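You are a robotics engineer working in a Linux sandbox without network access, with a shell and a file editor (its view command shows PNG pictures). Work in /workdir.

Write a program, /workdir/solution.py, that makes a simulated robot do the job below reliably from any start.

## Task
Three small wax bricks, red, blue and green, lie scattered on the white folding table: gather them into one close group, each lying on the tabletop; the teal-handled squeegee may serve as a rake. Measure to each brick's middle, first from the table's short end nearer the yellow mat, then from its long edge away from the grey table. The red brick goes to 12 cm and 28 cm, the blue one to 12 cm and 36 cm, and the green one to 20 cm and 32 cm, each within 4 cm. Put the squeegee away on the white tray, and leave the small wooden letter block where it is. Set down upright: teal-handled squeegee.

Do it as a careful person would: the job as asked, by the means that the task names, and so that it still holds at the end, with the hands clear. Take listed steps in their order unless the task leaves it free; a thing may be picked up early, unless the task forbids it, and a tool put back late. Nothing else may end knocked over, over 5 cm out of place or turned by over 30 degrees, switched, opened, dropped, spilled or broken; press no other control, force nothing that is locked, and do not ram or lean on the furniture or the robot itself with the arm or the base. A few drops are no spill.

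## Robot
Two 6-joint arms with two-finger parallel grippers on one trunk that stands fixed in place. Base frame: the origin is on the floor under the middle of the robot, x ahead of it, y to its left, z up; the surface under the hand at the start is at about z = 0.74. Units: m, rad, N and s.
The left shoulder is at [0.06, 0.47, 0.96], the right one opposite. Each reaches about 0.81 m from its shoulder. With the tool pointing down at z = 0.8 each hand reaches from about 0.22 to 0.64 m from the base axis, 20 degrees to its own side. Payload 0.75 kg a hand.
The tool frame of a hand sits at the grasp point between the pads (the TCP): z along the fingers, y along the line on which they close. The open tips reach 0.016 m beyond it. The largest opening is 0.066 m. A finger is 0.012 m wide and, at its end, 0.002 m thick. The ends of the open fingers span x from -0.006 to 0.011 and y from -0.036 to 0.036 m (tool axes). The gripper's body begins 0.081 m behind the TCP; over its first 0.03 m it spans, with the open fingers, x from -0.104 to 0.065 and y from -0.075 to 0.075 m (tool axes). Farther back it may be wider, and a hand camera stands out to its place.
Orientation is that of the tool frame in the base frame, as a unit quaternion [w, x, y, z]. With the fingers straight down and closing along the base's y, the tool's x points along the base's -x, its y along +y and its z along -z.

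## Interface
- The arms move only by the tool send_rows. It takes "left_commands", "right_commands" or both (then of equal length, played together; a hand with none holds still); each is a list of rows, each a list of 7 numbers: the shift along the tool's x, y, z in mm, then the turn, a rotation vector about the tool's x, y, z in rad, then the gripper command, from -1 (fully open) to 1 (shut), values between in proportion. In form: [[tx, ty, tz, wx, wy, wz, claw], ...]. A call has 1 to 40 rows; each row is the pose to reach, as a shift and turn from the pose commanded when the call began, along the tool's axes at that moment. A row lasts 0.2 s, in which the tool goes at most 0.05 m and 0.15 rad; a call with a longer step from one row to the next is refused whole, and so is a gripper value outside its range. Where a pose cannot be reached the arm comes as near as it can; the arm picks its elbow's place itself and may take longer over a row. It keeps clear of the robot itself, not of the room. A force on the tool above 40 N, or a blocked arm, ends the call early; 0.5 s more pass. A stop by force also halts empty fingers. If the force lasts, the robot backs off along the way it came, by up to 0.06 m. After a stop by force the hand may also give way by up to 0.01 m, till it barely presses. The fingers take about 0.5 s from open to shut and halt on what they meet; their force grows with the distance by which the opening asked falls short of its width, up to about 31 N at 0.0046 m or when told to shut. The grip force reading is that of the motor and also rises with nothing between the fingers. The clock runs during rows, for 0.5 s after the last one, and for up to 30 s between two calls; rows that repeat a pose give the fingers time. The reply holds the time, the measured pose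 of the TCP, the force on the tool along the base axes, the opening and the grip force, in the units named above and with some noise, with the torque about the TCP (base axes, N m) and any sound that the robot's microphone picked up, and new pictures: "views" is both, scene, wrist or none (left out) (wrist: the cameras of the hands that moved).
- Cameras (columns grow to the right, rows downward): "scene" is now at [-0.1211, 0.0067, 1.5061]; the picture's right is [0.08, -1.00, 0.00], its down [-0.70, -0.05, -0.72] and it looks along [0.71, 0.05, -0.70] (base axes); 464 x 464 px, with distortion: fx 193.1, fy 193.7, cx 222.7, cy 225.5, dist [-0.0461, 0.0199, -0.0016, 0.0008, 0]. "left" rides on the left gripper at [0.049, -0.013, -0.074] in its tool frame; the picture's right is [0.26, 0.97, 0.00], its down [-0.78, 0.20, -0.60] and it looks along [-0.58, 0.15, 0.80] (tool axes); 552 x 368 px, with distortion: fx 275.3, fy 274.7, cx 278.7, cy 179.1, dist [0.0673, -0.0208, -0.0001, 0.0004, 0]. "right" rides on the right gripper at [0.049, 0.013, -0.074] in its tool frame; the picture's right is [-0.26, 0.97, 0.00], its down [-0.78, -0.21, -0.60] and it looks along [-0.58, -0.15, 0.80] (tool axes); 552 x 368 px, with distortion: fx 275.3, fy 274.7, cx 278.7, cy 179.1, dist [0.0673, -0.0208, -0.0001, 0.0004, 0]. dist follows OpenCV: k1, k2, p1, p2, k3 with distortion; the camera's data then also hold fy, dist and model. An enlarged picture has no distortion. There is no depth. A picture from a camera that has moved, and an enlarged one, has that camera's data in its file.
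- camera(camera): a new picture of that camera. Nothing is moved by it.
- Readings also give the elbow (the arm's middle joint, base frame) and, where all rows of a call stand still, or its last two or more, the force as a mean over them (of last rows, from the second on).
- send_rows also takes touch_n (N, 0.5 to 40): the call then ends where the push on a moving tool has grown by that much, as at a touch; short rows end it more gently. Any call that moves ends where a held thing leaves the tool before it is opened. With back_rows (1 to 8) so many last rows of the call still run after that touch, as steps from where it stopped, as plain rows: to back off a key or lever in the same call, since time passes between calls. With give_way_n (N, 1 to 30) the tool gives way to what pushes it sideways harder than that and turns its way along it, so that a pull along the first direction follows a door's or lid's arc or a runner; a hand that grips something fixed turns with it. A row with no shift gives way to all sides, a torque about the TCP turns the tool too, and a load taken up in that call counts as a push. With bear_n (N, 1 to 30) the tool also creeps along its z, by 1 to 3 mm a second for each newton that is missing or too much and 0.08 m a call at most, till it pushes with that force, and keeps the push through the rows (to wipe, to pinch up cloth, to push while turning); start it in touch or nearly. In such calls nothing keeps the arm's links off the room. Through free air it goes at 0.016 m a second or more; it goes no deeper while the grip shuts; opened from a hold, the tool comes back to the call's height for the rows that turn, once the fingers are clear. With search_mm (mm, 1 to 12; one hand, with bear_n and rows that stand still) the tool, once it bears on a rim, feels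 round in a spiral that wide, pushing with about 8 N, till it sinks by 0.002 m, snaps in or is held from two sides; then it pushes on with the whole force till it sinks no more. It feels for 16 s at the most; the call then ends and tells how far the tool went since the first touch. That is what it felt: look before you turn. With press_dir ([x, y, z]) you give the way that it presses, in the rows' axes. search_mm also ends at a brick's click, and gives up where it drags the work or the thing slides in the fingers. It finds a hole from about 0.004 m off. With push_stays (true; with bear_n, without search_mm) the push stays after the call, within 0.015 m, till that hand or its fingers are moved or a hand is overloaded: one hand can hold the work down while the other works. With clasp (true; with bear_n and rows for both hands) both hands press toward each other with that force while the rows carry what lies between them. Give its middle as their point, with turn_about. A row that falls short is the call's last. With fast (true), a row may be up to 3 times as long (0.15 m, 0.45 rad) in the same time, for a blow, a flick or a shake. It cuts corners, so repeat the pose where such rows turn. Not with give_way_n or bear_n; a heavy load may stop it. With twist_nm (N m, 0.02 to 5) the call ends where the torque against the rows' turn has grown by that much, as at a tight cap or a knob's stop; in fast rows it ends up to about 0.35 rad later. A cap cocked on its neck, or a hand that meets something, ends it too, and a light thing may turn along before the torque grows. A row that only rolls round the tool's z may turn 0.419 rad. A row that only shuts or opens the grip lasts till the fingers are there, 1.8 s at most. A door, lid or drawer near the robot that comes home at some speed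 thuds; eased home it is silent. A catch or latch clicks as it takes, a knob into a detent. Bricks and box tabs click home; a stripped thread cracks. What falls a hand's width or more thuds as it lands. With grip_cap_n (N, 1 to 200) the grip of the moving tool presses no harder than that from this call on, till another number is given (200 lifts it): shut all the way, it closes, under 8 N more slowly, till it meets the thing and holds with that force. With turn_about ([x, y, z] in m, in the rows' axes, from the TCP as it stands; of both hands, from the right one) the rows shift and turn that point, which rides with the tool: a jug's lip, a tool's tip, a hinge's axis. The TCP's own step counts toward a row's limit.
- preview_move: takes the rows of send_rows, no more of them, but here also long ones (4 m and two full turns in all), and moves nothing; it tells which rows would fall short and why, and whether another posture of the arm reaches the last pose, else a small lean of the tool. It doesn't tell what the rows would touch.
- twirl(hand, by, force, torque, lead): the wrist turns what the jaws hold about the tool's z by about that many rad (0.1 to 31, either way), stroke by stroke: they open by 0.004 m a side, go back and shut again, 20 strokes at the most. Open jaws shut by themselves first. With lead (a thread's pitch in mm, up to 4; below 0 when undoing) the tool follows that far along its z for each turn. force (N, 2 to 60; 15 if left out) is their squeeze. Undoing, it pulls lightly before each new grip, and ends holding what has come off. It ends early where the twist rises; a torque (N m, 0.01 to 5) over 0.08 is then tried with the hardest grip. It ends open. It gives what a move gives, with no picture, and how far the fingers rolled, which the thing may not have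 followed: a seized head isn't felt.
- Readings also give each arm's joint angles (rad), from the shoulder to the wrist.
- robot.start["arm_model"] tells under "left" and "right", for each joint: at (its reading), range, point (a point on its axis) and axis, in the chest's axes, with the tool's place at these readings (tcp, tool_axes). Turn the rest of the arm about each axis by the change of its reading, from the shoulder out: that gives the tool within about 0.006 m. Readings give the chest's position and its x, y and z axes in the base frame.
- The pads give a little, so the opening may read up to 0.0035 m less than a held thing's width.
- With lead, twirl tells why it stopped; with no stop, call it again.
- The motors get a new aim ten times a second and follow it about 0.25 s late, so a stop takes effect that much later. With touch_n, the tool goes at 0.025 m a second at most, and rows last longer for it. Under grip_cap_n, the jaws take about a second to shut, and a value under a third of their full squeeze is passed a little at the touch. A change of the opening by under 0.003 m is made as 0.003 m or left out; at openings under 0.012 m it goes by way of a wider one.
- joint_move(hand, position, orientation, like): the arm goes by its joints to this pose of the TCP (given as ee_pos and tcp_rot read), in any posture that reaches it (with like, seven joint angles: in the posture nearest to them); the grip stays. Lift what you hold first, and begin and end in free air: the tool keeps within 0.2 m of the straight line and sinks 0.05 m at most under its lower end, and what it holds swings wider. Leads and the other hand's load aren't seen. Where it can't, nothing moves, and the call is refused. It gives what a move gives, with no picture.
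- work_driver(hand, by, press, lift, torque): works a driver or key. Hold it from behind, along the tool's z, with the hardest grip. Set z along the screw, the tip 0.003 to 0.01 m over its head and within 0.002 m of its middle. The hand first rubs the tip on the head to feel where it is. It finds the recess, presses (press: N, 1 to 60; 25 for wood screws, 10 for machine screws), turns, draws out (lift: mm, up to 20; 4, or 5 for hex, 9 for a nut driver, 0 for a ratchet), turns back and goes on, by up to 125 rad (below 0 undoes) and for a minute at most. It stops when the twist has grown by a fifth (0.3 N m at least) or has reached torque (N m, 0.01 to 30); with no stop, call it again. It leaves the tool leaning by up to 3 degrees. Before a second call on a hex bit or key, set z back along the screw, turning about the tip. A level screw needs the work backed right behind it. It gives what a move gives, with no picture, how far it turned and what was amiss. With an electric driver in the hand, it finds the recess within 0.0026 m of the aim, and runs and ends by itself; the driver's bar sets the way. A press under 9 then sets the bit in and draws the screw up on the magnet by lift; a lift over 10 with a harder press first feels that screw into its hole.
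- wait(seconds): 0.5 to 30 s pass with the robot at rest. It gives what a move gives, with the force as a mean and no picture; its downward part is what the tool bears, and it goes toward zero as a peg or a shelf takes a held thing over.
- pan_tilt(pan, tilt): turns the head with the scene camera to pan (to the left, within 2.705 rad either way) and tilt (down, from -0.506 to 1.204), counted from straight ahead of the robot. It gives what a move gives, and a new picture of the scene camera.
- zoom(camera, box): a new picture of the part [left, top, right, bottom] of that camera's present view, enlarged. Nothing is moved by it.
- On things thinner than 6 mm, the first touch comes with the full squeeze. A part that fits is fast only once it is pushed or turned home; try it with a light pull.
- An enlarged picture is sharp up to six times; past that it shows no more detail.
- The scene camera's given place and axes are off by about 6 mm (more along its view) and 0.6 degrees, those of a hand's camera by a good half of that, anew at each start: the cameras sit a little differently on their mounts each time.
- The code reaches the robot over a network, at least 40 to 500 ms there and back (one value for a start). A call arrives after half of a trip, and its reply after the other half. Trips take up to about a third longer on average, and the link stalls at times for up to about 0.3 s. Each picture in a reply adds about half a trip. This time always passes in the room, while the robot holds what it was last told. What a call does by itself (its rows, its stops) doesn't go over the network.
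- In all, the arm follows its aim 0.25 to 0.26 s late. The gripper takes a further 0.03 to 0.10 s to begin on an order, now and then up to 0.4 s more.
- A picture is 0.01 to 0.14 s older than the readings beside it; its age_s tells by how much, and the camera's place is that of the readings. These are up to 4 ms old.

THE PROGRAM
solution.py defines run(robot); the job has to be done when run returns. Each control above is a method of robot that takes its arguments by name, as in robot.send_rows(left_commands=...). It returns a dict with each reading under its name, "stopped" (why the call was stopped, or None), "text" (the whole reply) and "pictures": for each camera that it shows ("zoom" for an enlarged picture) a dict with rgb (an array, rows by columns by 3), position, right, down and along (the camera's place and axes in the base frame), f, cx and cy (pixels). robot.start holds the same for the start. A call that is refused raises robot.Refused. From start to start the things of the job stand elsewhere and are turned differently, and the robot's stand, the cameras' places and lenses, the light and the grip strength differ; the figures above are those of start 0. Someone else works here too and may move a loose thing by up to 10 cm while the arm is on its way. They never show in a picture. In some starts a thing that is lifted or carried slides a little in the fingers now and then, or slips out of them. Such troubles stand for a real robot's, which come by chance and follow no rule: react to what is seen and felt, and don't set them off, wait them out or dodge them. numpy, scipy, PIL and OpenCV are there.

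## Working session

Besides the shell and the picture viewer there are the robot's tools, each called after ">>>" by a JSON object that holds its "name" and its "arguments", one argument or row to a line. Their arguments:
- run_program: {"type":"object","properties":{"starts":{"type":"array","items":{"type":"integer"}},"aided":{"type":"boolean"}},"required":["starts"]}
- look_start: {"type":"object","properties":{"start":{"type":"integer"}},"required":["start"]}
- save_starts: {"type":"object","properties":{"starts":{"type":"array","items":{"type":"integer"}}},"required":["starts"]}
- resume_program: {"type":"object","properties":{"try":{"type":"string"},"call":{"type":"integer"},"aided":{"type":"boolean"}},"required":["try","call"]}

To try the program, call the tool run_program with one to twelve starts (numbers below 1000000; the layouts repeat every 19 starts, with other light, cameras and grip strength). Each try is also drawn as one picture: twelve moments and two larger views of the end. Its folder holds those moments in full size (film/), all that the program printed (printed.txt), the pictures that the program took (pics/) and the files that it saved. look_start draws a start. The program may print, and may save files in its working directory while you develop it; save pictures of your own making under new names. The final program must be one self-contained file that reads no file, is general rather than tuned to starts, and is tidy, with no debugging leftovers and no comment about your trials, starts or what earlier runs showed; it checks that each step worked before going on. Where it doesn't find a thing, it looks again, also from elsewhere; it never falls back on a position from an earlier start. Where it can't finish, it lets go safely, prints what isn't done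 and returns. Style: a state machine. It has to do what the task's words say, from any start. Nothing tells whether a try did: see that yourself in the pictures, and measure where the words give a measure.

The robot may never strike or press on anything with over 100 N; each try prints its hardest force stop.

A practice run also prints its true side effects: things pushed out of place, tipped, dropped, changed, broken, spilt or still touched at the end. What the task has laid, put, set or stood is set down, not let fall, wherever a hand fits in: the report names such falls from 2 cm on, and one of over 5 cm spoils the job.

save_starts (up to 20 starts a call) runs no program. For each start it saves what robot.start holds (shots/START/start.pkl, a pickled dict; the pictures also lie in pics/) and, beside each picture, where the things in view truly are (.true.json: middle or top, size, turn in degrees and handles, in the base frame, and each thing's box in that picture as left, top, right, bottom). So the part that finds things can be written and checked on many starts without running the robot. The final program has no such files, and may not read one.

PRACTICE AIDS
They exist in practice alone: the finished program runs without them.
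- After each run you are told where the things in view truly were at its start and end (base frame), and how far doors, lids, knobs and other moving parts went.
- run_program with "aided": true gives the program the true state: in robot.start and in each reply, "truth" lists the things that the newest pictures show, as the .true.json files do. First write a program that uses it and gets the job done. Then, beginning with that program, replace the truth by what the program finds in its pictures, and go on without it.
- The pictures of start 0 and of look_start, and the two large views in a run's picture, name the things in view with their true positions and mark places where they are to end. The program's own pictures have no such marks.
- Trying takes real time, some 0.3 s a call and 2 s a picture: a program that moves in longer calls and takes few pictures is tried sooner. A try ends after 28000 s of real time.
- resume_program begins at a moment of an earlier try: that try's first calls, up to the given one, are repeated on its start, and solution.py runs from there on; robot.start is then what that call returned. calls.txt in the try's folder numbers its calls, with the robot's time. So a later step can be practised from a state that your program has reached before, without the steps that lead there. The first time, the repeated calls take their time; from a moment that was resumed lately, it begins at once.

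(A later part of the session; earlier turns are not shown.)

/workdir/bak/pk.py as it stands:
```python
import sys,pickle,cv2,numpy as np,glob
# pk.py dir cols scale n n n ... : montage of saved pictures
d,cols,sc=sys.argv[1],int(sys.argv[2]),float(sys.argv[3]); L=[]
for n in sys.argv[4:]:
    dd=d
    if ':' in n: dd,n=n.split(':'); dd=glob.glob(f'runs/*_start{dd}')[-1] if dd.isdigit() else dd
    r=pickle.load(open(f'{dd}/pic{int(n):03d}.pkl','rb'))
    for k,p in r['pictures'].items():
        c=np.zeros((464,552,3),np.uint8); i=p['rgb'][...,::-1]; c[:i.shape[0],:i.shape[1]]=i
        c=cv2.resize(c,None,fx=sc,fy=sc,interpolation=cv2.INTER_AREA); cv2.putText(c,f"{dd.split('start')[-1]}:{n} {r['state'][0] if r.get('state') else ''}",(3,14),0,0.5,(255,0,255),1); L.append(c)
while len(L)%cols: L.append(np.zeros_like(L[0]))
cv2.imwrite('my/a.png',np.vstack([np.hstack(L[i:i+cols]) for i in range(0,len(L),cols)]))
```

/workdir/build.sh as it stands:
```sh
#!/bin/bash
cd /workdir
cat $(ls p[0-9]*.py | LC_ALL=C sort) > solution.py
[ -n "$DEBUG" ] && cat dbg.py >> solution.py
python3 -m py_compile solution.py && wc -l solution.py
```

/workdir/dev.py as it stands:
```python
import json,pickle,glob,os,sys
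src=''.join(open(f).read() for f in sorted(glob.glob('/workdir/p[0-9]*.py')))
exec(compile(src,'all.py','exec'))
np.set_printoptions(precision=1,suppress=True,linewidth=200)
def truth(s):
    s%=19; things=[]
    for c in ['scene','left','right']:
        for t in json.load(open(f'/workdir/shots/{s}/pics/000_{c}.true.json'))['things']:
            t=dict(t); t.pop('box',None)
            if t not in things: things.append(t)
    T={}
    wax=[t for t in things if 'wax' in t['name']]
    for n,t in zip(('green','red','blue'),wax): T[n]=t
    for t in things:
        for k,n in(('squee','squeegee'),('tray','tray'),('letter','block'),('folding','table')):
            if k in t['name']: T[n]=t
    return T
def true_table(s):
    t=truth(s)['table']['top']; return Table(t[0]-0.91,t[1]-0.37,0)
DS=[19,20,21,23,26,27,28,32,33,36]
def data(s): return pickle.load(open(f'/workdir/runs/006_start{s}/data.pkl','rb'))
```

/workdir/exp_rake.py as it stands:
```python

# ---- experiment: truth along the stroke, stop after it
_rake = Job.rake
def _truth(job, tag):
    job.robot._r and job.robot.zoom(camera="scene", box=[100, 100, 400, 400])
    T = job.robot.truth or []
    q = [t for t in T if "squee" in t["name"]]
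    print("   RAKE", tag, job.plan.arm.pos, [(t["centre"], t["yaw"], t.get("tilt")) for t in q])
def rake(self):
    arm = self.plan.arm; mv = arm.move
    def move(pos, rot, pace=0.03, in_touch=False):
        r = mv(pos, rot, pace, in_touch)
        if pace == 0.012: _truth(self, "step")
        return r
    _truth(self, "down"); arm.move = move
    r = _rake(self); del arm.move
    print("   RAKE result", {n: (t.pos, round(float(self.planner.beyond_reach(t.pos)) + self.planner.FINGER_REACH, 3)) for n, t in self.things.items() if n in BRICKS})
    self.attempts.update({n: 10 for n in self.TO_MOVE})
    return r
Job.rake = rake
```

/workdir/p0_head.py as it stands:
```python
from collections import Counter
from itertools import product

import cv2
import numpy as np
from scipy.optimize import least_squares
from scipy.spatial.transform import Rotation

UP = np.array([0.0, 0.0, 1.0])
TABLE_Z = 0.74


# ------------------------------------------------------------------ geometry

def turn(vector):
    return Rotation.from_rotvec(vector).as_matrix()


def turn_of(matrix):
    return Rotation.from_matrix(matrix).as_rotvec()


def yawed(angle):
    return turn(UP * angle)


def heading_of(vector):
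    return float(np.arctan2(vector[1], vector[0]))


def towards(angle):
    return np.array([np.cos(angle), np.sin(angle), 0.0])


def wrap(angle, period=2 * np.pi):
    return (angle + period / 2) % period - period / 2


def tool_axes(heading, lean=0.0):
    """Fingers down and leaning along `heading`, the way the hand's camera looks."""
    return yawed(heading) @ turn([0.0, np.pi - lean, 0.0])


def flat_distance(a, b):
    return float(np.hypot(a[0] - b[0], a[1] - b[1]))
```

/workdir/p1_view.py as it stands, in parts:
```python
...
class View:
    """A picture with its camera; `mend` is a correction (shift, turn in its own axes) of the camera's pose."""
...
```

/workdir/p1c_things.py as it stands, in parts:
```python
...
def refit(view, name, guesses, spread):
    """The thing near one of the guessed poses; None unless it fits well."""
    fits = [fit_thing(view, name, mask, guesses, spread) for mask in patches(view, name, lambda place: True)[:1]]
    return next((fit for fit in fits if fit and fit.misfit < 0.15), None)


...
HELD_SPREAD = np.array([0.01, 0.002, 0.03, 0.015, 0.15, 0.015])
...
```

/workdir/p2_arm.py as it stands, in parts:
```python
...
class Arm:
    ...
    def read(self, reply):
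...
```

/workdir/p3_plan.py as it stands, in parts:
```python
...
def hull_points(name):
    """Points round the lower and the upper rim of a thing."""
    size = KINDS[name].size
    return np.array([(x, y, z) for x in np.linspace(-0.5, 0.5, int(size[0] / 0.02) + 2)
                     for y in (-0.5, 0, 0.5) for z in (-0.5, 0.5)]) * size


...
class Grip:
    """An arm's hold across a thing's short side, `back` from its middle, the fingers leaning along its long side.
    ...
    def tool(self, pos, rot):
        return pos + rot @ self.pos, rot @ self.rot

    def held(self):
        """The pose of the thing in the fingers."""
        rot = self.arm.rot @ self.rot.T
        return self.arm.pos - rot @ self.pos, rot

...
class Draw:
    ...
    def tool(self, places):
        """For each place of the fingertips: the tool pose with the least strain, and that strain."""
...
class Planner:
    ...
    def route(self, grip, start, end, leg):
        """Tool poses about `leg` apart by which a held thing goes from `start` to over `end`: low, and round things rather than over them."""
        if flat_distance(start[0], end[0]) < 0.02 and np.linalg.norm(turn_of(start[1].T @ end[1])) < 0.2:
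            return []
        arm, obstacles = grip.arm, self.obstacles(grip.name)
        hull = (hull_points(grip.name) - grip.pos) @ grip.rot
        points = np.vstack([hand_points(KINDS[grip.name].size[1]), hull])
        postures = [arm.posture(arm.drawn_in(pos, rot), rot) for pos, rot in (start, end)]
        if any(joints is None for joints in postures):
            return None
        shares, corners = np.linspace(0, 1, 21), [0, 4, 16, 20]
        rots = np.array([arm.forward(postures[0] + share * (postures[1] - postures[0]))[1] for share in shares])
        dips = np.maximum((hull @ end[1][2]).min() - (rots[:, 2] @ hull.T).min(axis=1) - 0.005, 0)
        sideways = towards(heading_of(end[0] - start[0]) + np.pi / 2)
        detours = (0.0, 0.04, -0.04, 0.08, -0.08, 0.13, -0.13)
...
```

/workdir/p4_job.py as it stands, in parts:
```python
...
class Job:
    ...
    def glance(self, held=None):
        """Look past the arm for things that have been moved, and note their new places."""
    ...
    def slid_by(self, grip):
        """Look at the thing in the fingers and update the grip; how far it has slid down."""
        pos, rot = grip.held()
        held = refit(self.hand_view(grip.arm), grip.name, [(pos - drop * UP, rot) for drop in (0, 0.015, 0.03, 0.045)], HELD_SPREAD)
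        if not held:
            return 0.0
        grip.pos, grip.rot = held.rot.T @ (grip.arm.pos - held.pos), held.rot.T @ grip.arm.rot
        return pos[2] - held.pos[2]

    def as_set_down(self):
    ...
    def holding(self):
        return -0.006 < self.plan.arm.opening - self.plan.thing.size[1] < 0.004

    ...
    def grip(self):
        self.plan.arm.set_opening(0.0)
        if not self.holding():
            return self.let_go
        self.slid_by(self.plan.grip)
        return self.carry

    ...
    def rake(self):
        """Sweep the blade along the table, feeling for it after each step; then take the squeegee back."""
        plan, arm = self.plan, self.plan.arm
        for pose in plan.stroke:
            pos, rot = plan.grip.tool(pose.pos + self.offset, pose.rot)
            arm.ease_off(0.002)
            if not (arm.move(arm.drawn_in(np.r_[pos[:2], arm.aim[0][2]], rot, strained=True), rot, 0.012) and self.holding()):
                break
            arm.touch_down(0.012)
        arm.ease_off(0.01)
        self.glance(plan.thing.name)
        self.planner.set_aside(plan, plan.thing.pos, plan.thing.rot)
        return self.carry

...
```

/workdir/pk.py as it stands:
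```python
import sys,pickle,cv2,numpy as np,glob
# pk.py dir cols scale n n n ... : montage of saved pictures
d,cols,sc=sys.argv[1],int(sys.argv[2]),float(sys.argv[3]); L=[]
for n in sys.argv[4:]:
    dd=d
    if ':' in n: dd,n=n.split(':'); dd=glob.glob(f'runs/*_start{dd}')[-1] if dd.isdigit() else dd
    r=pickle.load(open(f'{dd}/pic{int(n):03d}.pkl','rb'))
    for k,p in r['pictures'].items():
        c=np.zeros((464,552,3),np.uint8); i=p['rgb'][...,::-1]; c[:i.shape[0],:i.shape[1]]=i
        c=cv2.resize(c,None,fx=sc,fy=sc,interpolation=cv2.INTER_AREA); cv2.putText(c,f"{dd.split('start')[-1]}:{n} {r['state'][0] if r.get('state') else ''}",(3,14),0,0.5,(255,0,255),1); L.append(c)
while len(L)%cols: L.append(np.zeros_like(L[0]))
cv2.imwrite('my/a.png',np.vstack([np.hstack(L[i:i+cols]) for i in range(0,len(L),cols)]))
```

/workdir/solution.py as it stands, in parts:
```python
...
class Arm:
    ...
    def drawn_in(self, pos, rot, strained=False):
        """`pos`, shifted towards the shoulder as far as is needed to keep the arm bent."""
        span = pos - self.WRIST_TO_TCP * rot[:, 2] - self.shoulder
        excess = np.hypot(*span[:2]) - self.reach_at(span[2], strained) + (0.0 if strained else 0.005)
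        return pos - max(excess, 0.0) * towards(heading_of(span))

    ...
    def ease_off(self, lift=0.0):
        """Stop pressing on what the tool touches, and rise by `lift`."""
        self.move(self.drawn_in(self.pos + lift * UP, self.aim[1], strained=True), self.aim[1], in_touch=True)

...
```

```bash
cd /workdir && sed -n '8,130p' runs/022_start61/log.txt | cut -c1-170
```

```text
      squeegee [ 0.376 -0.167  0.775] hd 100 tilt 0.1 mis 0.12
[119s #4] choose
   PLAN carry left lean 44 cost 14.0 final False RAKE 9 squeegee [ 0.376 -0.167  0.775] hd -80 tilt 0.1 mis 0.00 -> squeegee [0.697 0.074 0.775] hd -16 tilt 0.0 mis 0.00
[119s #4] reach
      #5 move left [0.329 0.005 0.96 ] ok True err [ 1.   2.2 -1.8] str 0.573 F [-13.5, 23.1, -5.0] op 0.0661
      #6 move left [ 0.354 -0.037  0.883] ok True err [-0.6 -1.2 -2.4] str 0.463 F [9.0, -10.4, -1.5] op 0.0661
    #8 sight squeegee [ 0.388 -0.166  0.779] hd -78 tilt 1.9 mis 0.03 off [11.743  0.727  4.19 ] up [-0.02   1.907]
      #9 move left [ 0.368 -0.065  0.851] ok True err [ 0.2 -0.   3.2] str 0.484 F [-9.3, 13.9, 4.9] op 0.0661
    #10 sight squeegee [ 0.388 -0.167  0.778] hd -79 tilt 2.1 mis 0.02 off [-0.593 -0.743 -0.561] up [0.817 1.941]
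      #11 move left [ 0.377 -0.11   0.807] ok True err [-0.2  0.  -3. ] str 0.527 F [-11.6, 16.7, 5.8] op 0.0661
      #12 move left [ 0.377 -0.112  0.805] ok True err [ 0.6 -1.2 -2.1] str 0.529 F [-12.8, 17.3, 6.1] op 0.0661
      #13 move left [ 0.378 -0.114  0.803] ok True err [ 1.1 -0.9 -1.7] str 0.531 F [-12.4, 18.4, 6.0] op 0.0661
      #14 move left [ 0.378 -0.116  0.801] ok True err [ 0.7 -0.6 -2.3] str 0.534 F [-11.4, 17.4, 6.0] op 0.0661
      #15 move left [ 0.378 -0.118  0.798] ok True err [ 0.3 -0.5 -1.8] str 0.536 F [-12.4, 16.9, 6.6] op 0.0661
[138s #15] grip
    #17 held -0 grip [-46.917  -2.129  20.864]
    opening 0.0315
[140s #17] carry
      #18 move left [ 0.378 -0.119  0.828] ok True err [ -2.3   2.9 -12. ] str 0.536 F [13.7, -18.6, -12.5] op 0.0315
    #19 held -0 grip [-46.288  -1.787  20.965]
      #20 move left [ 0.421 -0.089  0.828] ok True err [ 0.8 -0.   0.8] str 0.537 F [0.0, -0.3, -11.2] op 0.0315
    #21 held 5 grip [-47.958  -1.756  19.319]
      #22 move left [ 0.435 -0.079  0.828] ok True err [-0.3  0.1  0.9] str 0.538 F [-1.0, 0.3, -11.4] op 0.0315
    #23 held 1 grip [-48.24   -2.008  19.764]
      #24 move left [ 0.443 -0.059  0.83 ] ok True err [-0.9 -1.  -1. ] str 0.529 F [17.1, -20.3, -10.0] op 0.0315
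    #25 held 2 grip [-48.401  -2.139  20.274]
      #26 move left [ 0.459 -0.021  0.833] ok True err [-1.   1.3  1.8] str 0.511 F [16.7, -15.9, -8.5] op 0.0315
    #27 held -1 grip [-47.843  -2.126  19.794]
      #28 move left [0.475 0.017 0.835] ok True err [-0.6 -0.5  1.2] str 0.494 F [16.9, -16.6, -9.3] op 0.0315
    #29 held 2 grip [-48.768  -1.728  19.906]
      #30 move left [0.491 0.055 0.836] ok True err [-0.3 -0.8 -1.6] str 0.478 F [16.4, -15.7, -9.5] op 0.0315
    #31 held 1 grip [-48.519  -1.894  19.728]
      #32 move left [0.506 0.093 0.835] ok True err [ 1.3 -0.   1.5] str 0.463 F [16.2, -13.1, -8.7] op 0.0315
    #33 held 1 grip [-49.313  -1.222  19.913]
      #34 move left [0.522 0.131 0.834] ok True err [-0.  -0.2  1.5] str 0.449 F [14.7, -13.3, -8.4] op 0.0315
    #35 held -0 grip [-49.279  -1.578  19.941]
      #36 move left [0.53  0.15  0.832] ok True err [-0.   0.1 -0.1] str 0.443 F [15.2, -13.0, -9.0] op 0.0315
    #37 held -1 grip [-49.394  -0.783  19.603]
      #38 move left [0.563 0.134 0.83 ] ok True err [-0.1 -0.8  4.4] str 0.477 F [-13.6, 11.9, 3.1] op 0.0315
    #39 held 1 grip [-49.892  -0.996  19.892]
      #40 move left [0.596 0.118 0.828] ok True err [ 1.   0.3 -1.5] str 0.512 F [-16.1, 14.5, 3.1] op 0.0315
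    #41 held 0 grip [-50.245  -0.653  19.837]
      #42 move left [0.629 0.102 0.828] ok True err [-1.4  0.8 -0.5] str 0.547 F [-20.0, 15.5, 1.6] op 0.0315
    #43 held 3 grip [-51.392  -0.791  20.079]
      #44 move left [0.662 0.086 0.828] ok True err [ 2.  -0.5 -0.2] str 0.582 F [-25.3, 19.3, 2.1] op 0.0315
    #45 held 5 grip [-52.011  -0.403  19.475]
[165s #46] set_down
      #48 move left [0.659 0.088 0.808] ok True err [-2.  -0.1 -9.4] str 0.543 F [19.7, -14.4, -16.4] op 0.0315
      #49 move left [0.659 0.088 0.805] ok True err [ 0.  -1.2 -2.5] str 0.543 F [-14.7, 11.8, 6.4] op 0.0315
      #50 move left [0.659 0.088 0.802] ok True err [ 1.  -1.1  1.4] str 0.544 F [-16.2, 11.9, 9.2] op 0.0315
    LAND squeegee rake 7.4 6.8
[176s #50] rake
   RAKE down [0.66  0.087 0.804] [([0.715, 0.068, 0.799], 164.0, 10)]
      #52 move left [0.66  0.087 0.806] ok True err [-0.1 -1.6 -1.5] str 0.545 F [-4.9, 3.7, -6.5] op 0.0315
      #53 move left [0.669 0.137 0.806] ok True err [-1.9  1.2 -5.4] str 0.526 F [19.3, -12.8, -15.0] op 0.0315
   RAKE step [0.667 0.138 0.8  ] [([0.722, 0.121, 0.795], 167.0, 9)]
      #55 move left [0.669 0.137 0.803] ok True err [0.3 0.8 1.3] str 0.527 F [-15.3, 9.3, 6.9] op 0.0315
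      #56 move left [0.669 0.137 0.8  ] ok True err [0.3 1.  1.6] str 0.527 F [-15.4, 8.5, 8.8] op 0.0315
      #57 move left [0.669 0.138 0.803] ok True err [-1.   0.5 -3. ] str 0.526 F [16.6, -11.4, -15.4] op 0.0315
      #58 move left [0.67  0.159 0.803] ok True err [-1.7  0.4 -2.9] str 0.519 F [18.4, -11.6, -15.8] op 0.0315
   RAKE step [0.668 0.159 0.8  ] [([0.724, 0.145, 0.796], 170.0, 9)]
      #60 move left [0.67  0.159 0.8  ] ok True err [-0.7  0.1  2.8] str 0.520 F [-14.5, 9.0, 6.9] op 0.0315
      #61 move left [0.67  0.159 0.797] ok True err [-0.1 -0.4  5.7] str 0.520 F [-15.8, 8.3, 8.3] op 0.0315
      #62 move left [0.669 0.158 0.805] ok True err [-2.3 -1.1 -3.8] str 0.519 F [17.5, -11.1, -16.4] op 0.0315
      #63 move left [0.67  0.18  0.805] ok True err [1.3 0.6 0.9] str 0.511 F [19.9, -11.8, -14.5] op 0.0315
   RAKE step [0.671 0.181 0.806] [([0.727, 0.168, 0.802], 173.0, 9)]
      #65 move left [0.67  0.18  0.802] ok True err [4.4 0.4 8.7] str 0.512 F [-15.6, 8.3, 8.0] op 0.0315
      #66 move left [0.67  0.18  0.799] ok True err [ 4.1 -0.3  9.4] str 0.512 F [-15.5, 9.4, 7.8] op 0.0315
      #67 move left [0.67  0.18  0.796] ok True err [4.1 0.  9.1] str 0.513 F [-15.6, 9.0, 8.3] op 0.0315
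      #68 move left [0.674 0.18  0.807] ok True err [2.2 2.3 1.4] str 0.514 F [-2.1, 1.0, -10.8] op 0.0315
      #69 move left [0.668 0.202 0.807] ok True err [-1.6  0.7  1.4] str 0.503 F [18.3, -11.6, -14.3] op 0.0315
   RAKE step [0.667 0.202 0.809] [([0.724, 0.193, 0.805], 176.0, 9)]
      #71 move left [0.668 0.202 0.804] ok True err [0.8 0.2 8.6] str 0.503 F [-14.0, 9.2, 8.1] op 0.0315
      #72 move left [0.669 0.202 0.815] ok True err [-2.   0.6 -1.1] str 0.502 F [17.0, -11.0, -14.7] op 0.0315
      #73 move left [0.666 0.223 0.815] ok True err [-0.2 -1.6  0.4] str 0.493 F [18.2, -9.9, -14.2] op 0.0315
   RAKE step [0.666 0.222 0.815] [([0.723, 0.214, 0.812], 178.0, 10)]
      #75 move left [0.666 0.223 0.812] ok True err [ 0.9 -1.   6.3] str 0.494 F [-13.2, 7.6, 6.3] op 0.0315
      #76 move left [0.666 0.223 0.809] ok True err [ 1.6 -1.4  7.3] str 0.494 F [-15.4, 8.1, 7.5] op 0.0315
      #77 move left [0.666 0.223 0.806] ok True err [ 1.8 -1.5  8.4] str 0.495 F [-14.3, 9.1, 7.9] op 0.0315
      #78 move left [0.666 0.223 0.803] ok True err [ 2.9 -2.1  8.5] str 0.495 F [-13.8, 7.8, 7.6] op 0.0315
      #79 move left [0.669 0.221 0.813] ok True err [ 1.  -1.7  2.6] str 0.497 F [-2.5, 0.5, -10.8] op 0.0315
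      #80 move left [0.663 0.245 0.813] ok True err [-0.5  0.1 -0.3] str 0.485 F [18.1, -9.5, -14.3] op 0.0315
   RAKE step [0.662 0.245 0.813] [([0.72, 0.24, 0.81], -179.0, 10)]
      #82 move left [0.663 0.245 0.81 ] ok True err [ 1.8 -0.5  6. ] str 0.486 F [-14.1, 8.4, 6.3] op 0.0315
      #83 move left [0.663 0.245 0.807] ok True err [2.2 0.4 6. ] str 0.486 F [-14.0, 8.4, 7.0] op 0.0315
      #84 move left [0.663 0.245 0.804] ok True err [2.5 0.2 5.5] str 0.486 F [-13.7, 7.8, 6.9] op 0.0315
      #85 move left [0.663 0.245 0.801] ok True err [2.7 0.2 5.9] str 0.487 F [-13.9, 8.2, 7.9] op 0.0315
      #86 move left [0.665 0.245 0.809] ok True err [ 1.4 -0.9  0. ] str 0.488 F [6.9, -6.3, -13.0] op 0.0315
      #87 move left [0.658 0.266 0.809] ok True err [-1.8  0.2 -1.4] str 0.477 F [17.1, -9.2, -14.4] op 0.0315
   RAKE step [0.657 0.266 0.808] [([0.714, 0.264, 0.804], -176.0, 9)]
      #89 move left [0.658 0.266 0.806] ok True err [-1.2  0.4  2.8] str 0.477 F [-13.6, 6.4, 4.7] op 0.0315
      #90 move left [0.658 0.266 0.803] ok True err [-0.6  0.6  6. ] str 0.478 F [-15.5, 7.0, 7.1] op 0.0315
      #91 move left [0.658 0.266 0.8  ] ok True err [0.1 0.9 6.1] str 0.478 F [-14.0, 6.4, 7.3] op 0.0315
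      #92 move left [0.658 0.266 0.797] ok True err [-0.1  1.   6.6] str 0.479 F [-13.5, 6.8, 6.5] op 0.0315
      #93 move left [0.658 0.267 0.806] ok True err [-2.2  1.8 -1.2] str 0.477 F [14.7, -7.7, -15.1] op 0.0315
      #94 move left [0.653 0.287 0.806] ok True err [ 0.2 -0.9  2.2] str 0.468 F [17.1, -8.2, -13.6] op 0.0315
   RAKE step [0.653 0.286 0.808] [([0.711, 0.287, 0.805], -173.0, 9)]
      #96 move left [0.653 0.287 0.803] ok True err [ 1.8 -1.1  7.9] str 0.469 F [-14.9, 6.9, 6.9] op 0.0315
      #97 move left [0.653 0.287 0.8  ] ok True err [ 2.5 -0.5  7.9] str 0.469 F [-15.6, 6.0, 6.7] op 0.0315
      #98 move left [0.653 0.287 0.797] ok True err [ 2.3 -0.9  7.4] str 0.470 F [-15.2, 5.9, 7.0] op 0.0315
      #99 move left [0.653 0.287 0.794] ok True err [ 2.8 -1.5  8.1] str 0.470 F [-9.9, 5.5, 6.8] op 0.0315
      #100 move left [0.656 0.285 0.804] ok True err [ 0.9 -0.3  1.9] str 0.472 F [-3.4, 1.4, -10.0] op 0.0315
      #101 move left [0.655 0.267 0.804] ok True err [ 1.6 -1.1  5.6] str 0.480 F [-13.8, 7.7, 6.6] op 0.0315
   RAKE step [0.657 0.266 0.809] [([0.715, 0.267, 0.807], -173.0, 10)]
      #103 move left [0.655 0.267 0.801] ok True err [ 1.8 -1.5  6.3] str 0.480 F [-14.6, 9.6, 7.2] op 0.0315
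      #104 move left [0.655 0.267 0.798] ok True err [ 1.3 -1.1  5.8] str 0.481 F [-14.4, 8.1, 7.3] op 0.0315
      #105 move left [0.655 0.267 0.795] ok True err [ 1.3 -1.5  4.9] str 0.481 F [-14.7, 7.9, 7.3] op 0.0315
      #106 move left [0.655 0.267 0.792] ok True err [ 1.4 -1.6  5.3] str 0.482 F [-13.6, 8.0, 7.9] op 0.0315
      #107 move left [0.657 0.265 0.807] ok True err [ 0.  -0.7 -2.1] str 0.481 F [15.3, -8.1, -13.8] op 0.0315
   RAKE result {'red': (array([0.391, 0.018, 0.749]), 0.56), 'blue': (array([0.736, 0.136, 0.749]), 0.754), 'green': (array([ 0.592, -0.053,  0.749]), 0.676)}
[227s #108] carry
      #109 move left [0.657 0.264 0.826] ok True err [-0.5 -0.7  0.1] str 0.479 F [15.6, -7.9, -14.8] op 0.0315
    #110 held -5 grip [-52.089  -0.463  19.802]
      #111 move left [0.631 0.226 0.842] ok True err [0.3 1.3 1.9] str 0.504 F [-1.1, 2.2, -11.5] op 0.0315
    #112 held -0 grip [-53.209  -0.638  18.927]
      #113 move left [0.605 0.188 0.863] ok True err [1.  0.1 4.8] str 0.536 F [-18.0, 16.1, 0.9] op 0.0315
    #114 held 0 grip [-52.803  -0.915  18.889]
      #115 move left [0.592 0.169 0.873] ok True err [-1.4 -0.2 -0.4] str 0.552 F [-19.6, 17.5, 0.9] op 0.0315
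    #116 held 1 grip [-51.606  -0.378  19.877]
      #117 move left [0.566 0.131 0.888] ok True err [ 1.  -0.3 -0.2] str 0.582 F [-24.6, 22.7, -3.0] op 0.0315
    #118 held 1 grip [-52.552  -0.859  20.293]
      #119 move left [0.53  0.102 0.896] ok True err [-1.5  0.7 -7. ] str 0.590 F [3.0, -3.1, -10.2] op 0.0315
    #120 held -0 grip [-52.085  -0.842  20.399]
```

```bash
cd /workdir && grep -n STOPPED -B3 -A3 runs/022_start61/log.txt | cut -c1-170; cat > t14.py <<'E'
exec(open('dev.py').read())
import pickle
np.set_printoptions(precision=1,suppress=True,linewidth=200)
d=sys.argv[1]; lean=np.radians(float(sys.argv[2])); back=float(sys.argv[3])
class A: side='left'
g=Grip(A,'squeegee',lean,back); g0=Grip(A,'squeegee',lean,back)
for f in sorted(glob.glob(d+'/pic*.pkl')):
    r=pickle.load(open(f,'rb')); n=int(f[-7:-4])
    if not int(sys.argv[4])<=n<=int(sys.argv[5]): continue
    side=r['state'][1][0] if r['state'][1] else 'left'
    w,x,y,z=r[side+'_tcp_rot']; A.rot=Rotation.from_quat([x,y,z,w]).as_matrix(); A.pos=np.array(r[side+'_ee_pos'])
    q=[t for t in r.get('truth',[]) if 'squee' in t['name']]
    o=f"{n} {r['state'][0]} lean {np.degrees(np.arccos(-A.rot[2,2])):.1f} j {np.degrees(r[side+'_joint angles'])[4:]} "
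    p0,r0=g0.held(); o+=f'nominal pitch {np.degrees(np.arcsin(r0[2,0])):.1f} roll {np.degrees(np.arcsin(r0[2,1])):.1f} z {p0[2]*1000:.0f} '
    if side in r['pictures']:
        v=View(r['pictures'][side])
        for G,upd in ((g,True),(g0,False)):
            pos,rot=G.held(); h=refit(v,'squeegee',[(pos-dr*UP,rot) for dr in (0,.015,.03,.045)],HELD_SPREAD)
            if h:
                o+=f'| pitch {np.degrees(np.arcsin(h.rot[2,0])):.1f} z {h.pos[2]*1000:.0f} mis {h.misfit:.2f} '
                if upd: G.pos,G.rot=h.rot.T@(A.pos-h.pos),h.rot.T@A.rot
    if q: o+=f"TRUE z {q[0]['centre'][2]*1000:.0f} tilt {q[0].get('tilt')} {q[0].get('up','')}"
    print(o)
E
python3 t14.py runs/022_start61 44 0.045 17 60; python3 -c "
import pickle; r=pickle.load(open('/workdir/runs/022_start61/pic045.pkl','rb')); print([t for t in r['truth'] if 'squee' in t['name']])"; python3 pk.py runs/022_start61 3 0.9 17 31 45 46 51 70
```

```text
128-    #118 held 1 grip [-52.552  -0.859  20.293]
129-      #119 move left [0.53  0.102 0.896] ok True err [-1.5  0.7 -7. ] str 0.590 F [3.0, -3.1, -10.2] op 0.0315
130-    #120 held -0 grip [-52.085  -0.842  20.399]
131:   #121 STOPPED stopped in row 3 (left hand): the force on the tool passed its limit at 40 N (the readings are from after the stop); the commanded pose is now the mea
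132-      #121 move left [0.513 0.087 0.897] ok False err [ 1.3 -0.8  5.8] str 0.590 F [7.1, -5.7, 1.8] op 0.0315
133-      #122 move left [0.513 0.087 0.897] ok True err [-0.9 -0.2  1.7] str 0.590 F [2.4, -2.5, 1.7] op 0.0315
134-    #123 held 0 grip [-52.189  -0.931  20.418]
17 grip lean 45.9 j [ 46.6  22.7 -58.8] nominal pitch 1.8 roll -1.5 z 776 | pitch 1.5 z 777 mis 0.02 | pitch 1.5 z 777 mis 0.02 TRUE z 775 tilt 0 
19 carry lean 44.8 j [ 41.5  25.1 -53.2] nominal pitch 0.8 roll -2.0 z 795 | pitch 1.2 z 796 mis 0.02 | pitch 1.2 z 796 mis 0.02 TRUE z 793 tilt 1 
21 carry lean 42.8 j [ 33.5  27.2 -42.7] nominal pitch -1.2 roll -2.7 z 806 | pitch -9.1 z 802 mis 0.02 | pitch -1.9 z 807 mis 0.03 TRUE z 803 tilt 6 
23 carry lean 42.0 j [ 30.7  27.6 -38.3] nominal pitch -2.1 roll -3.4 z 806 | pitch -10.1 z 801 mis 0.02 | pitch -3.0 z 806 mis 0.03 TRUE z 802 tilt 7 
25 carry lean 41.0 j [ 29.3  26.2 -36.6] nominal pitch -3.1 roll -3.2 z 805 | pitch -12.7 z 799 mis 0.02 | pitch -3.2 z 806 mis 0.03 TRUE z 799 tilt 11 
27 carry lean 40.0 j [ 27.4  23.5 -32.7] nominal pitch -4.2 roll -3.7 z 810 | pitch -12.9 z 805 mis 0.02 | pitch -14.3 z 803 mis 0.02 TRUE z 804 tilt 12 
29 carry lean 38.4 j [ 20.3  21.4 -23.8] nominal pitch -5.6 roll -2.8 z 810 | pitch -16.1 z 803 mis 0.02 | pitch -5.6 z 811 mis 0.03 TRUE z 805 tilt 13 
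31 carry lean 37.7 j [ 14.1  18.8 -15.7] nominal pitch -6.3 roll -2.1 z 807 | pitch -17.8 z 800 mis 0.02 | pitch -6.3 z 810 mis 0.04 TRUE z 801 tilt 16 
33 carry lean 38.0 j [ 7.2 15.9 -6.5] nominal pitch -6.0 roll -1.9 z 810 | pitch -18.6 z 802 mis 0.02 | pitch -5.6 z 812 mis 0.04 TRUE z 804 tilt 15 
35 carry lean 38.9 j [-9.8 12.6 12.7] nominal pitch -5.1 roll -0.3 z 809 | pitch -17.7 z 801 mis 0.02 | pitch -4.6 z 811 mis 0.04 TRUE z 804 tilt 14 
37 carry lean 39.5 j [-18.7  11.2  22.9] nominal pitch -4.5 roll -0.2 z 807 | pitch -16.8 z 799 mis 0.02 | pitch -3.5 z 809 mis 0.04 TRUE z 802 tilt 14 
39 carry lean 40.8 j [-24.1  15.7  30.8] nominal pitch -3.2 roll -0.1 z 810 | pitch -16.0 z 802 mis 0.03 | pitch -3.0 z 812 mis 0.03 TRUE z 806 tilt 12 
41 carry lean 41.6 j [-27.   20.7  35.4] nominal pitch -2.4 roll 0.5 z 803 | pitch -15.7 z 794 mis 0.02 | pitch -15.9 z 794 mis 0.02 TRUE z 799 tilt 12 
43 carry lean 42.6 j [-26.8  26.9  37.3] nominal pitch -1.4 roll 0.0 z 804 | pitch -18.0 z 792 mis 0.02 | pitch 1.3 z 804 mis 0.06 TRUE z 798 tilt 13 
45 carry lean 44.1 j [-25.4  36.3  35.8] nominal pitch 0.1 roll 0.6 z 806 | pitch -23.3 z 789 mis 0.01 | pitch 3.7 z 807 mis 0.07 TRUE z 797 tilt 16 
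46 carry lean 44.1 j [-25.4  36.3  35.8] nominal pitch 0.1 roll 0.6 z 806 TRUE z 797 tilt 16 
51 rake lean 67.8 j [-113.2   24.9  124.3] nominal pitch 23.8 roll 0.8 z 804 TRUE z 799 tilt 10 
54 rake lean 66.9 j [-121.9   25.5  133.6] nominal pitch 22.9 roll 0.5 z 799 TRUE z 795 tilt 9 
59 rake lean 67.2 j [-122.    27.8  135. ] nominal pitch 23.2 roll 0.5 z 800 TRUE z 796 tilt 9 
[{'name': 'teal-handled squeegee', 'centre': [0.711, 0.072, 0.797], 'size': [0.13, 0.032, 0.07], 'yaw': 164.0, 'tilt': 16, 'foot_top_z': [0.745, 0.849]}]
```

View /workdir/my/a.png

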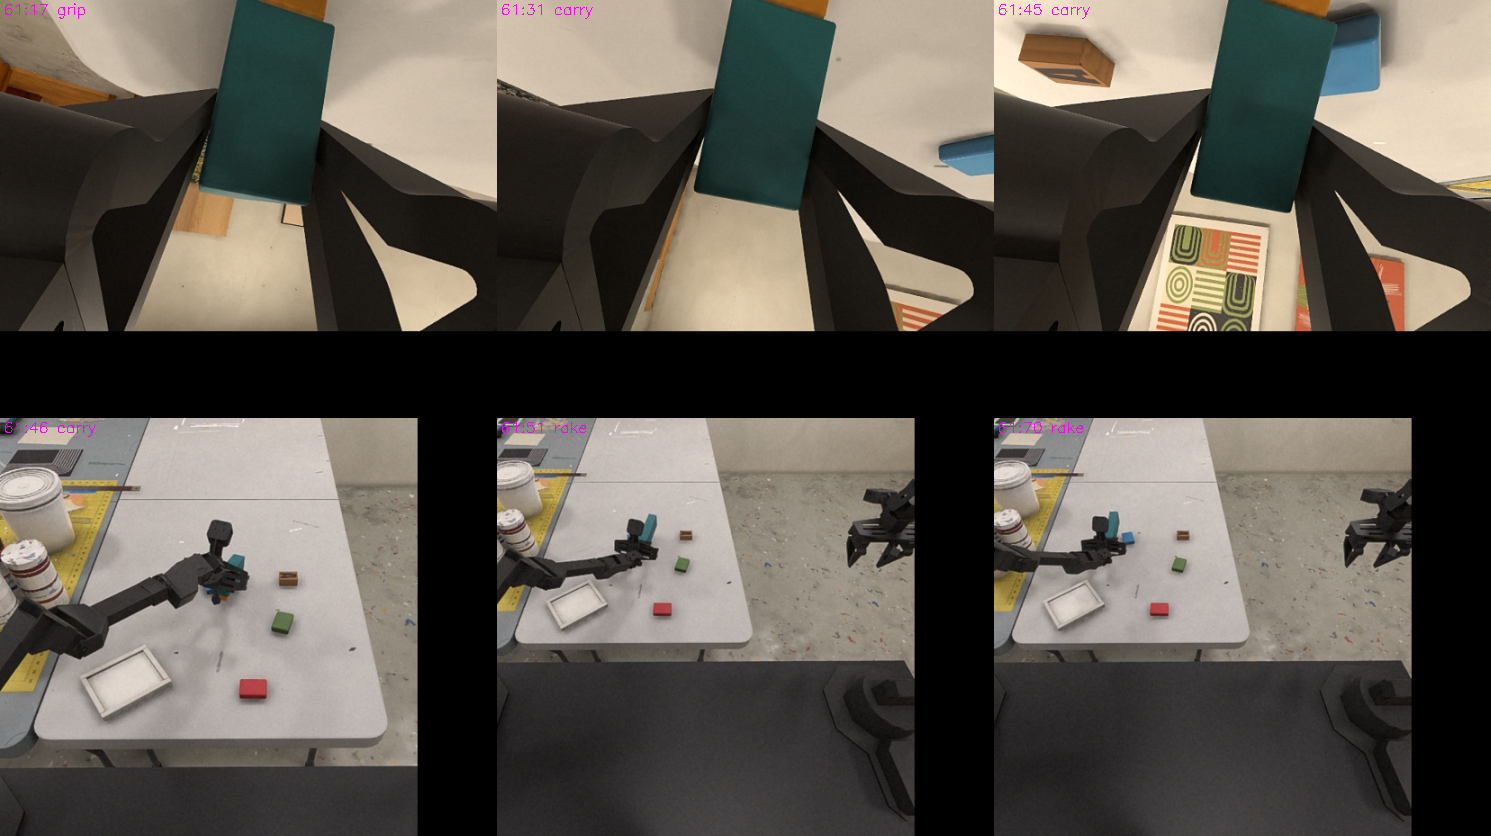

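```bash
cd /workdir && python3 - <<'E'
s=open('p4_job.py').read()
old=s[s.index('        """Sweep the blade along the table, feeling'):s.index('        self.glance(plan.thing.name)')]
s=s.replace(old,'''        """Sweep the blade just over the table, then take the squeegee back."""
        plan, arm = self.plan, self.plan.arm
        height = arm.pos[2] + 0.002
        arm.ease_off(0.002)
        for pose in plan.stroke:
            pos, rot = plan.grip.tool(pose.pos + self.offset, pose.rot)
            if not (arm.move(arm.drawn_in(np.r_[pos[:2], height], rot, strained=True), rot, 0.012) and self.holding()):
                break
''')
s=s.replace('''        grip.pos, grip.rot = held.rot.T @ (grip.arm.pos - held.pos), held.rot.T @ grip.arm.rot
        return pos[2] - held.pos[2]
''','''        before, grip.pos = grip.pos, held.rot.T @ (grip.arm.pos - held.pos)
        if not grip.back:  # held by its end, it droops, and the table levels it again
            grip.rot = held.rot.T @ grip.arm.rot
        return grip.pos[2] - before[2]
''')
open('p4_job.py','w').write(s)
s=open('p3_plan.py').read()
s=s.replace('''        hull = (hull_points(grip.name) - grip.pos) @ grip.rot
''','''        hull = np.vstack([(hull_points(grip.name) - grip.pos) @ turn([0, -droop, 0]) @ grip.rot for droop in {0.0, 6 * grip.back}])
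''')
open('p3_plan.py','w').write(s)
s=open('exp_rake.py').read()
s=s.replace('t.get("tilt")) for','t.get("tilt"), t.get("foot_top_z")) for')
open('exp_rake.py','w').write(s)
E
python3 -c "
exec(open('/workdir/p0_head.py').read()); print(np.array([[0.11,0,0]])@turn([0,-0.27,0]))"
DEBUG=1 ./build.sh && cat exp_rake.py >> solution.py
```

```text
[[ 0.1060148   0.         -0.02934046]]
1430 solution.py
```

>>> {"name": "resume_program", "arguments": {
  "try": "021_start61",
  "call": 92,
  "aided": true
}}

```text
start 61: the program ran to its end; ended at 238 s after 120 calls; force stops 0; side effects: none; picture: runs/023_start61/film.png
truly, at the start (base frame, m): encaustic wax cake middle [0.595, -0.059, 0.749], turned 73.0 degrees; white folding table top [1.19, 0.1, 0.74], turned -180.0 degrees; encaustic wax cake middle [0.53, -0.153, 0.749], turned 166.0 degrees; encaustic wax cake middle [0.68, 0.16, 0.749], turned -68.0 degrees; teal-handled squeegee middle [0.393, -0.217, 0.775], turned 84.0 degrees; gesso tray middle [0.419, 0.294, 0.749], turned -144.0 degrees
truly, at the end (base frame, m): encaustic wax cake middle [0.595, -0.059, 0.749], turned 73.0 degrees; white folding table top [1.19, 0.1, 0.74], turned -180.0 degrees; encaustic wax cake middle [0.396, 0.012, 0.749], turned 179.0 degrees; encaustic wax cake middle [0.753, 0.328, 0.749], turned -85.0 degrees; teal-handled squeegee middle [0.383, -0.174, 0.775], turned 98.0 degrees; gesso tray middle [0.419, 0.294, 0.749], turned -144.0 degrees; paint jar lid middle [0.577, 0.605, 0.9], turned 114.0 degrees; paint jar middle [0.577, 0.605, 0.865], turned 114.0 degrees; paint jar lid middle [0.578, 0.605, 0.817], turned 105.0 degrees; paint jar lid middle [0.669, 0.538, 0.9], turned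 114.0 degrees; paint jar middle [0.578, 0.605, 0.782], turned 105.0 degrees; paint jar middle [0.669, 0.538, 0.865], turned 114.0 degrees; paint jar lid middle [0.67, 0.538, 0.817], turned 105.0 degrees; paint jar middle [0.67, 0.538, 0.782], turned 105.0 degrees; paint jar lid middle [0.702, 0.652, 0.9], turned 114.0 degrees; paint jar lid middle [0.52, 0.8, 0.809], turned 160.0 degrees
attempts {'blue': 11, 'red': 10, 'green': 10, 'squeegee': 10}    PLAN carry left lean 44 cost 14.0 final False RAKE 9 squeegee [ 0.376 -0
   RAKE down [0.665 0.084 0.793] [([0.713, 0.068, 0.775], 163.0, 1, [0.74, 
   RAKE step [0.672 0.132 0.793] [([0.72, 0.117, 0.775], 165.0, 1, [0.74, 0
   RAKE step [0.673 0.158 0.793] [([0.723, 0.147, 0.775], 168.0, 1, [0.74, 
   RAKE step [0.673 0.18  0.793] [([0.724, 0.171, 0.776], 171.0, 1, [0.74, 
   RAKE step [0.673 0.201 0.795] [([0.724, 0.194, 0.778], 174.0, 1, [0.742,
   RAKE step [0.669 0.223 0.795] [([0.72, 0.
```

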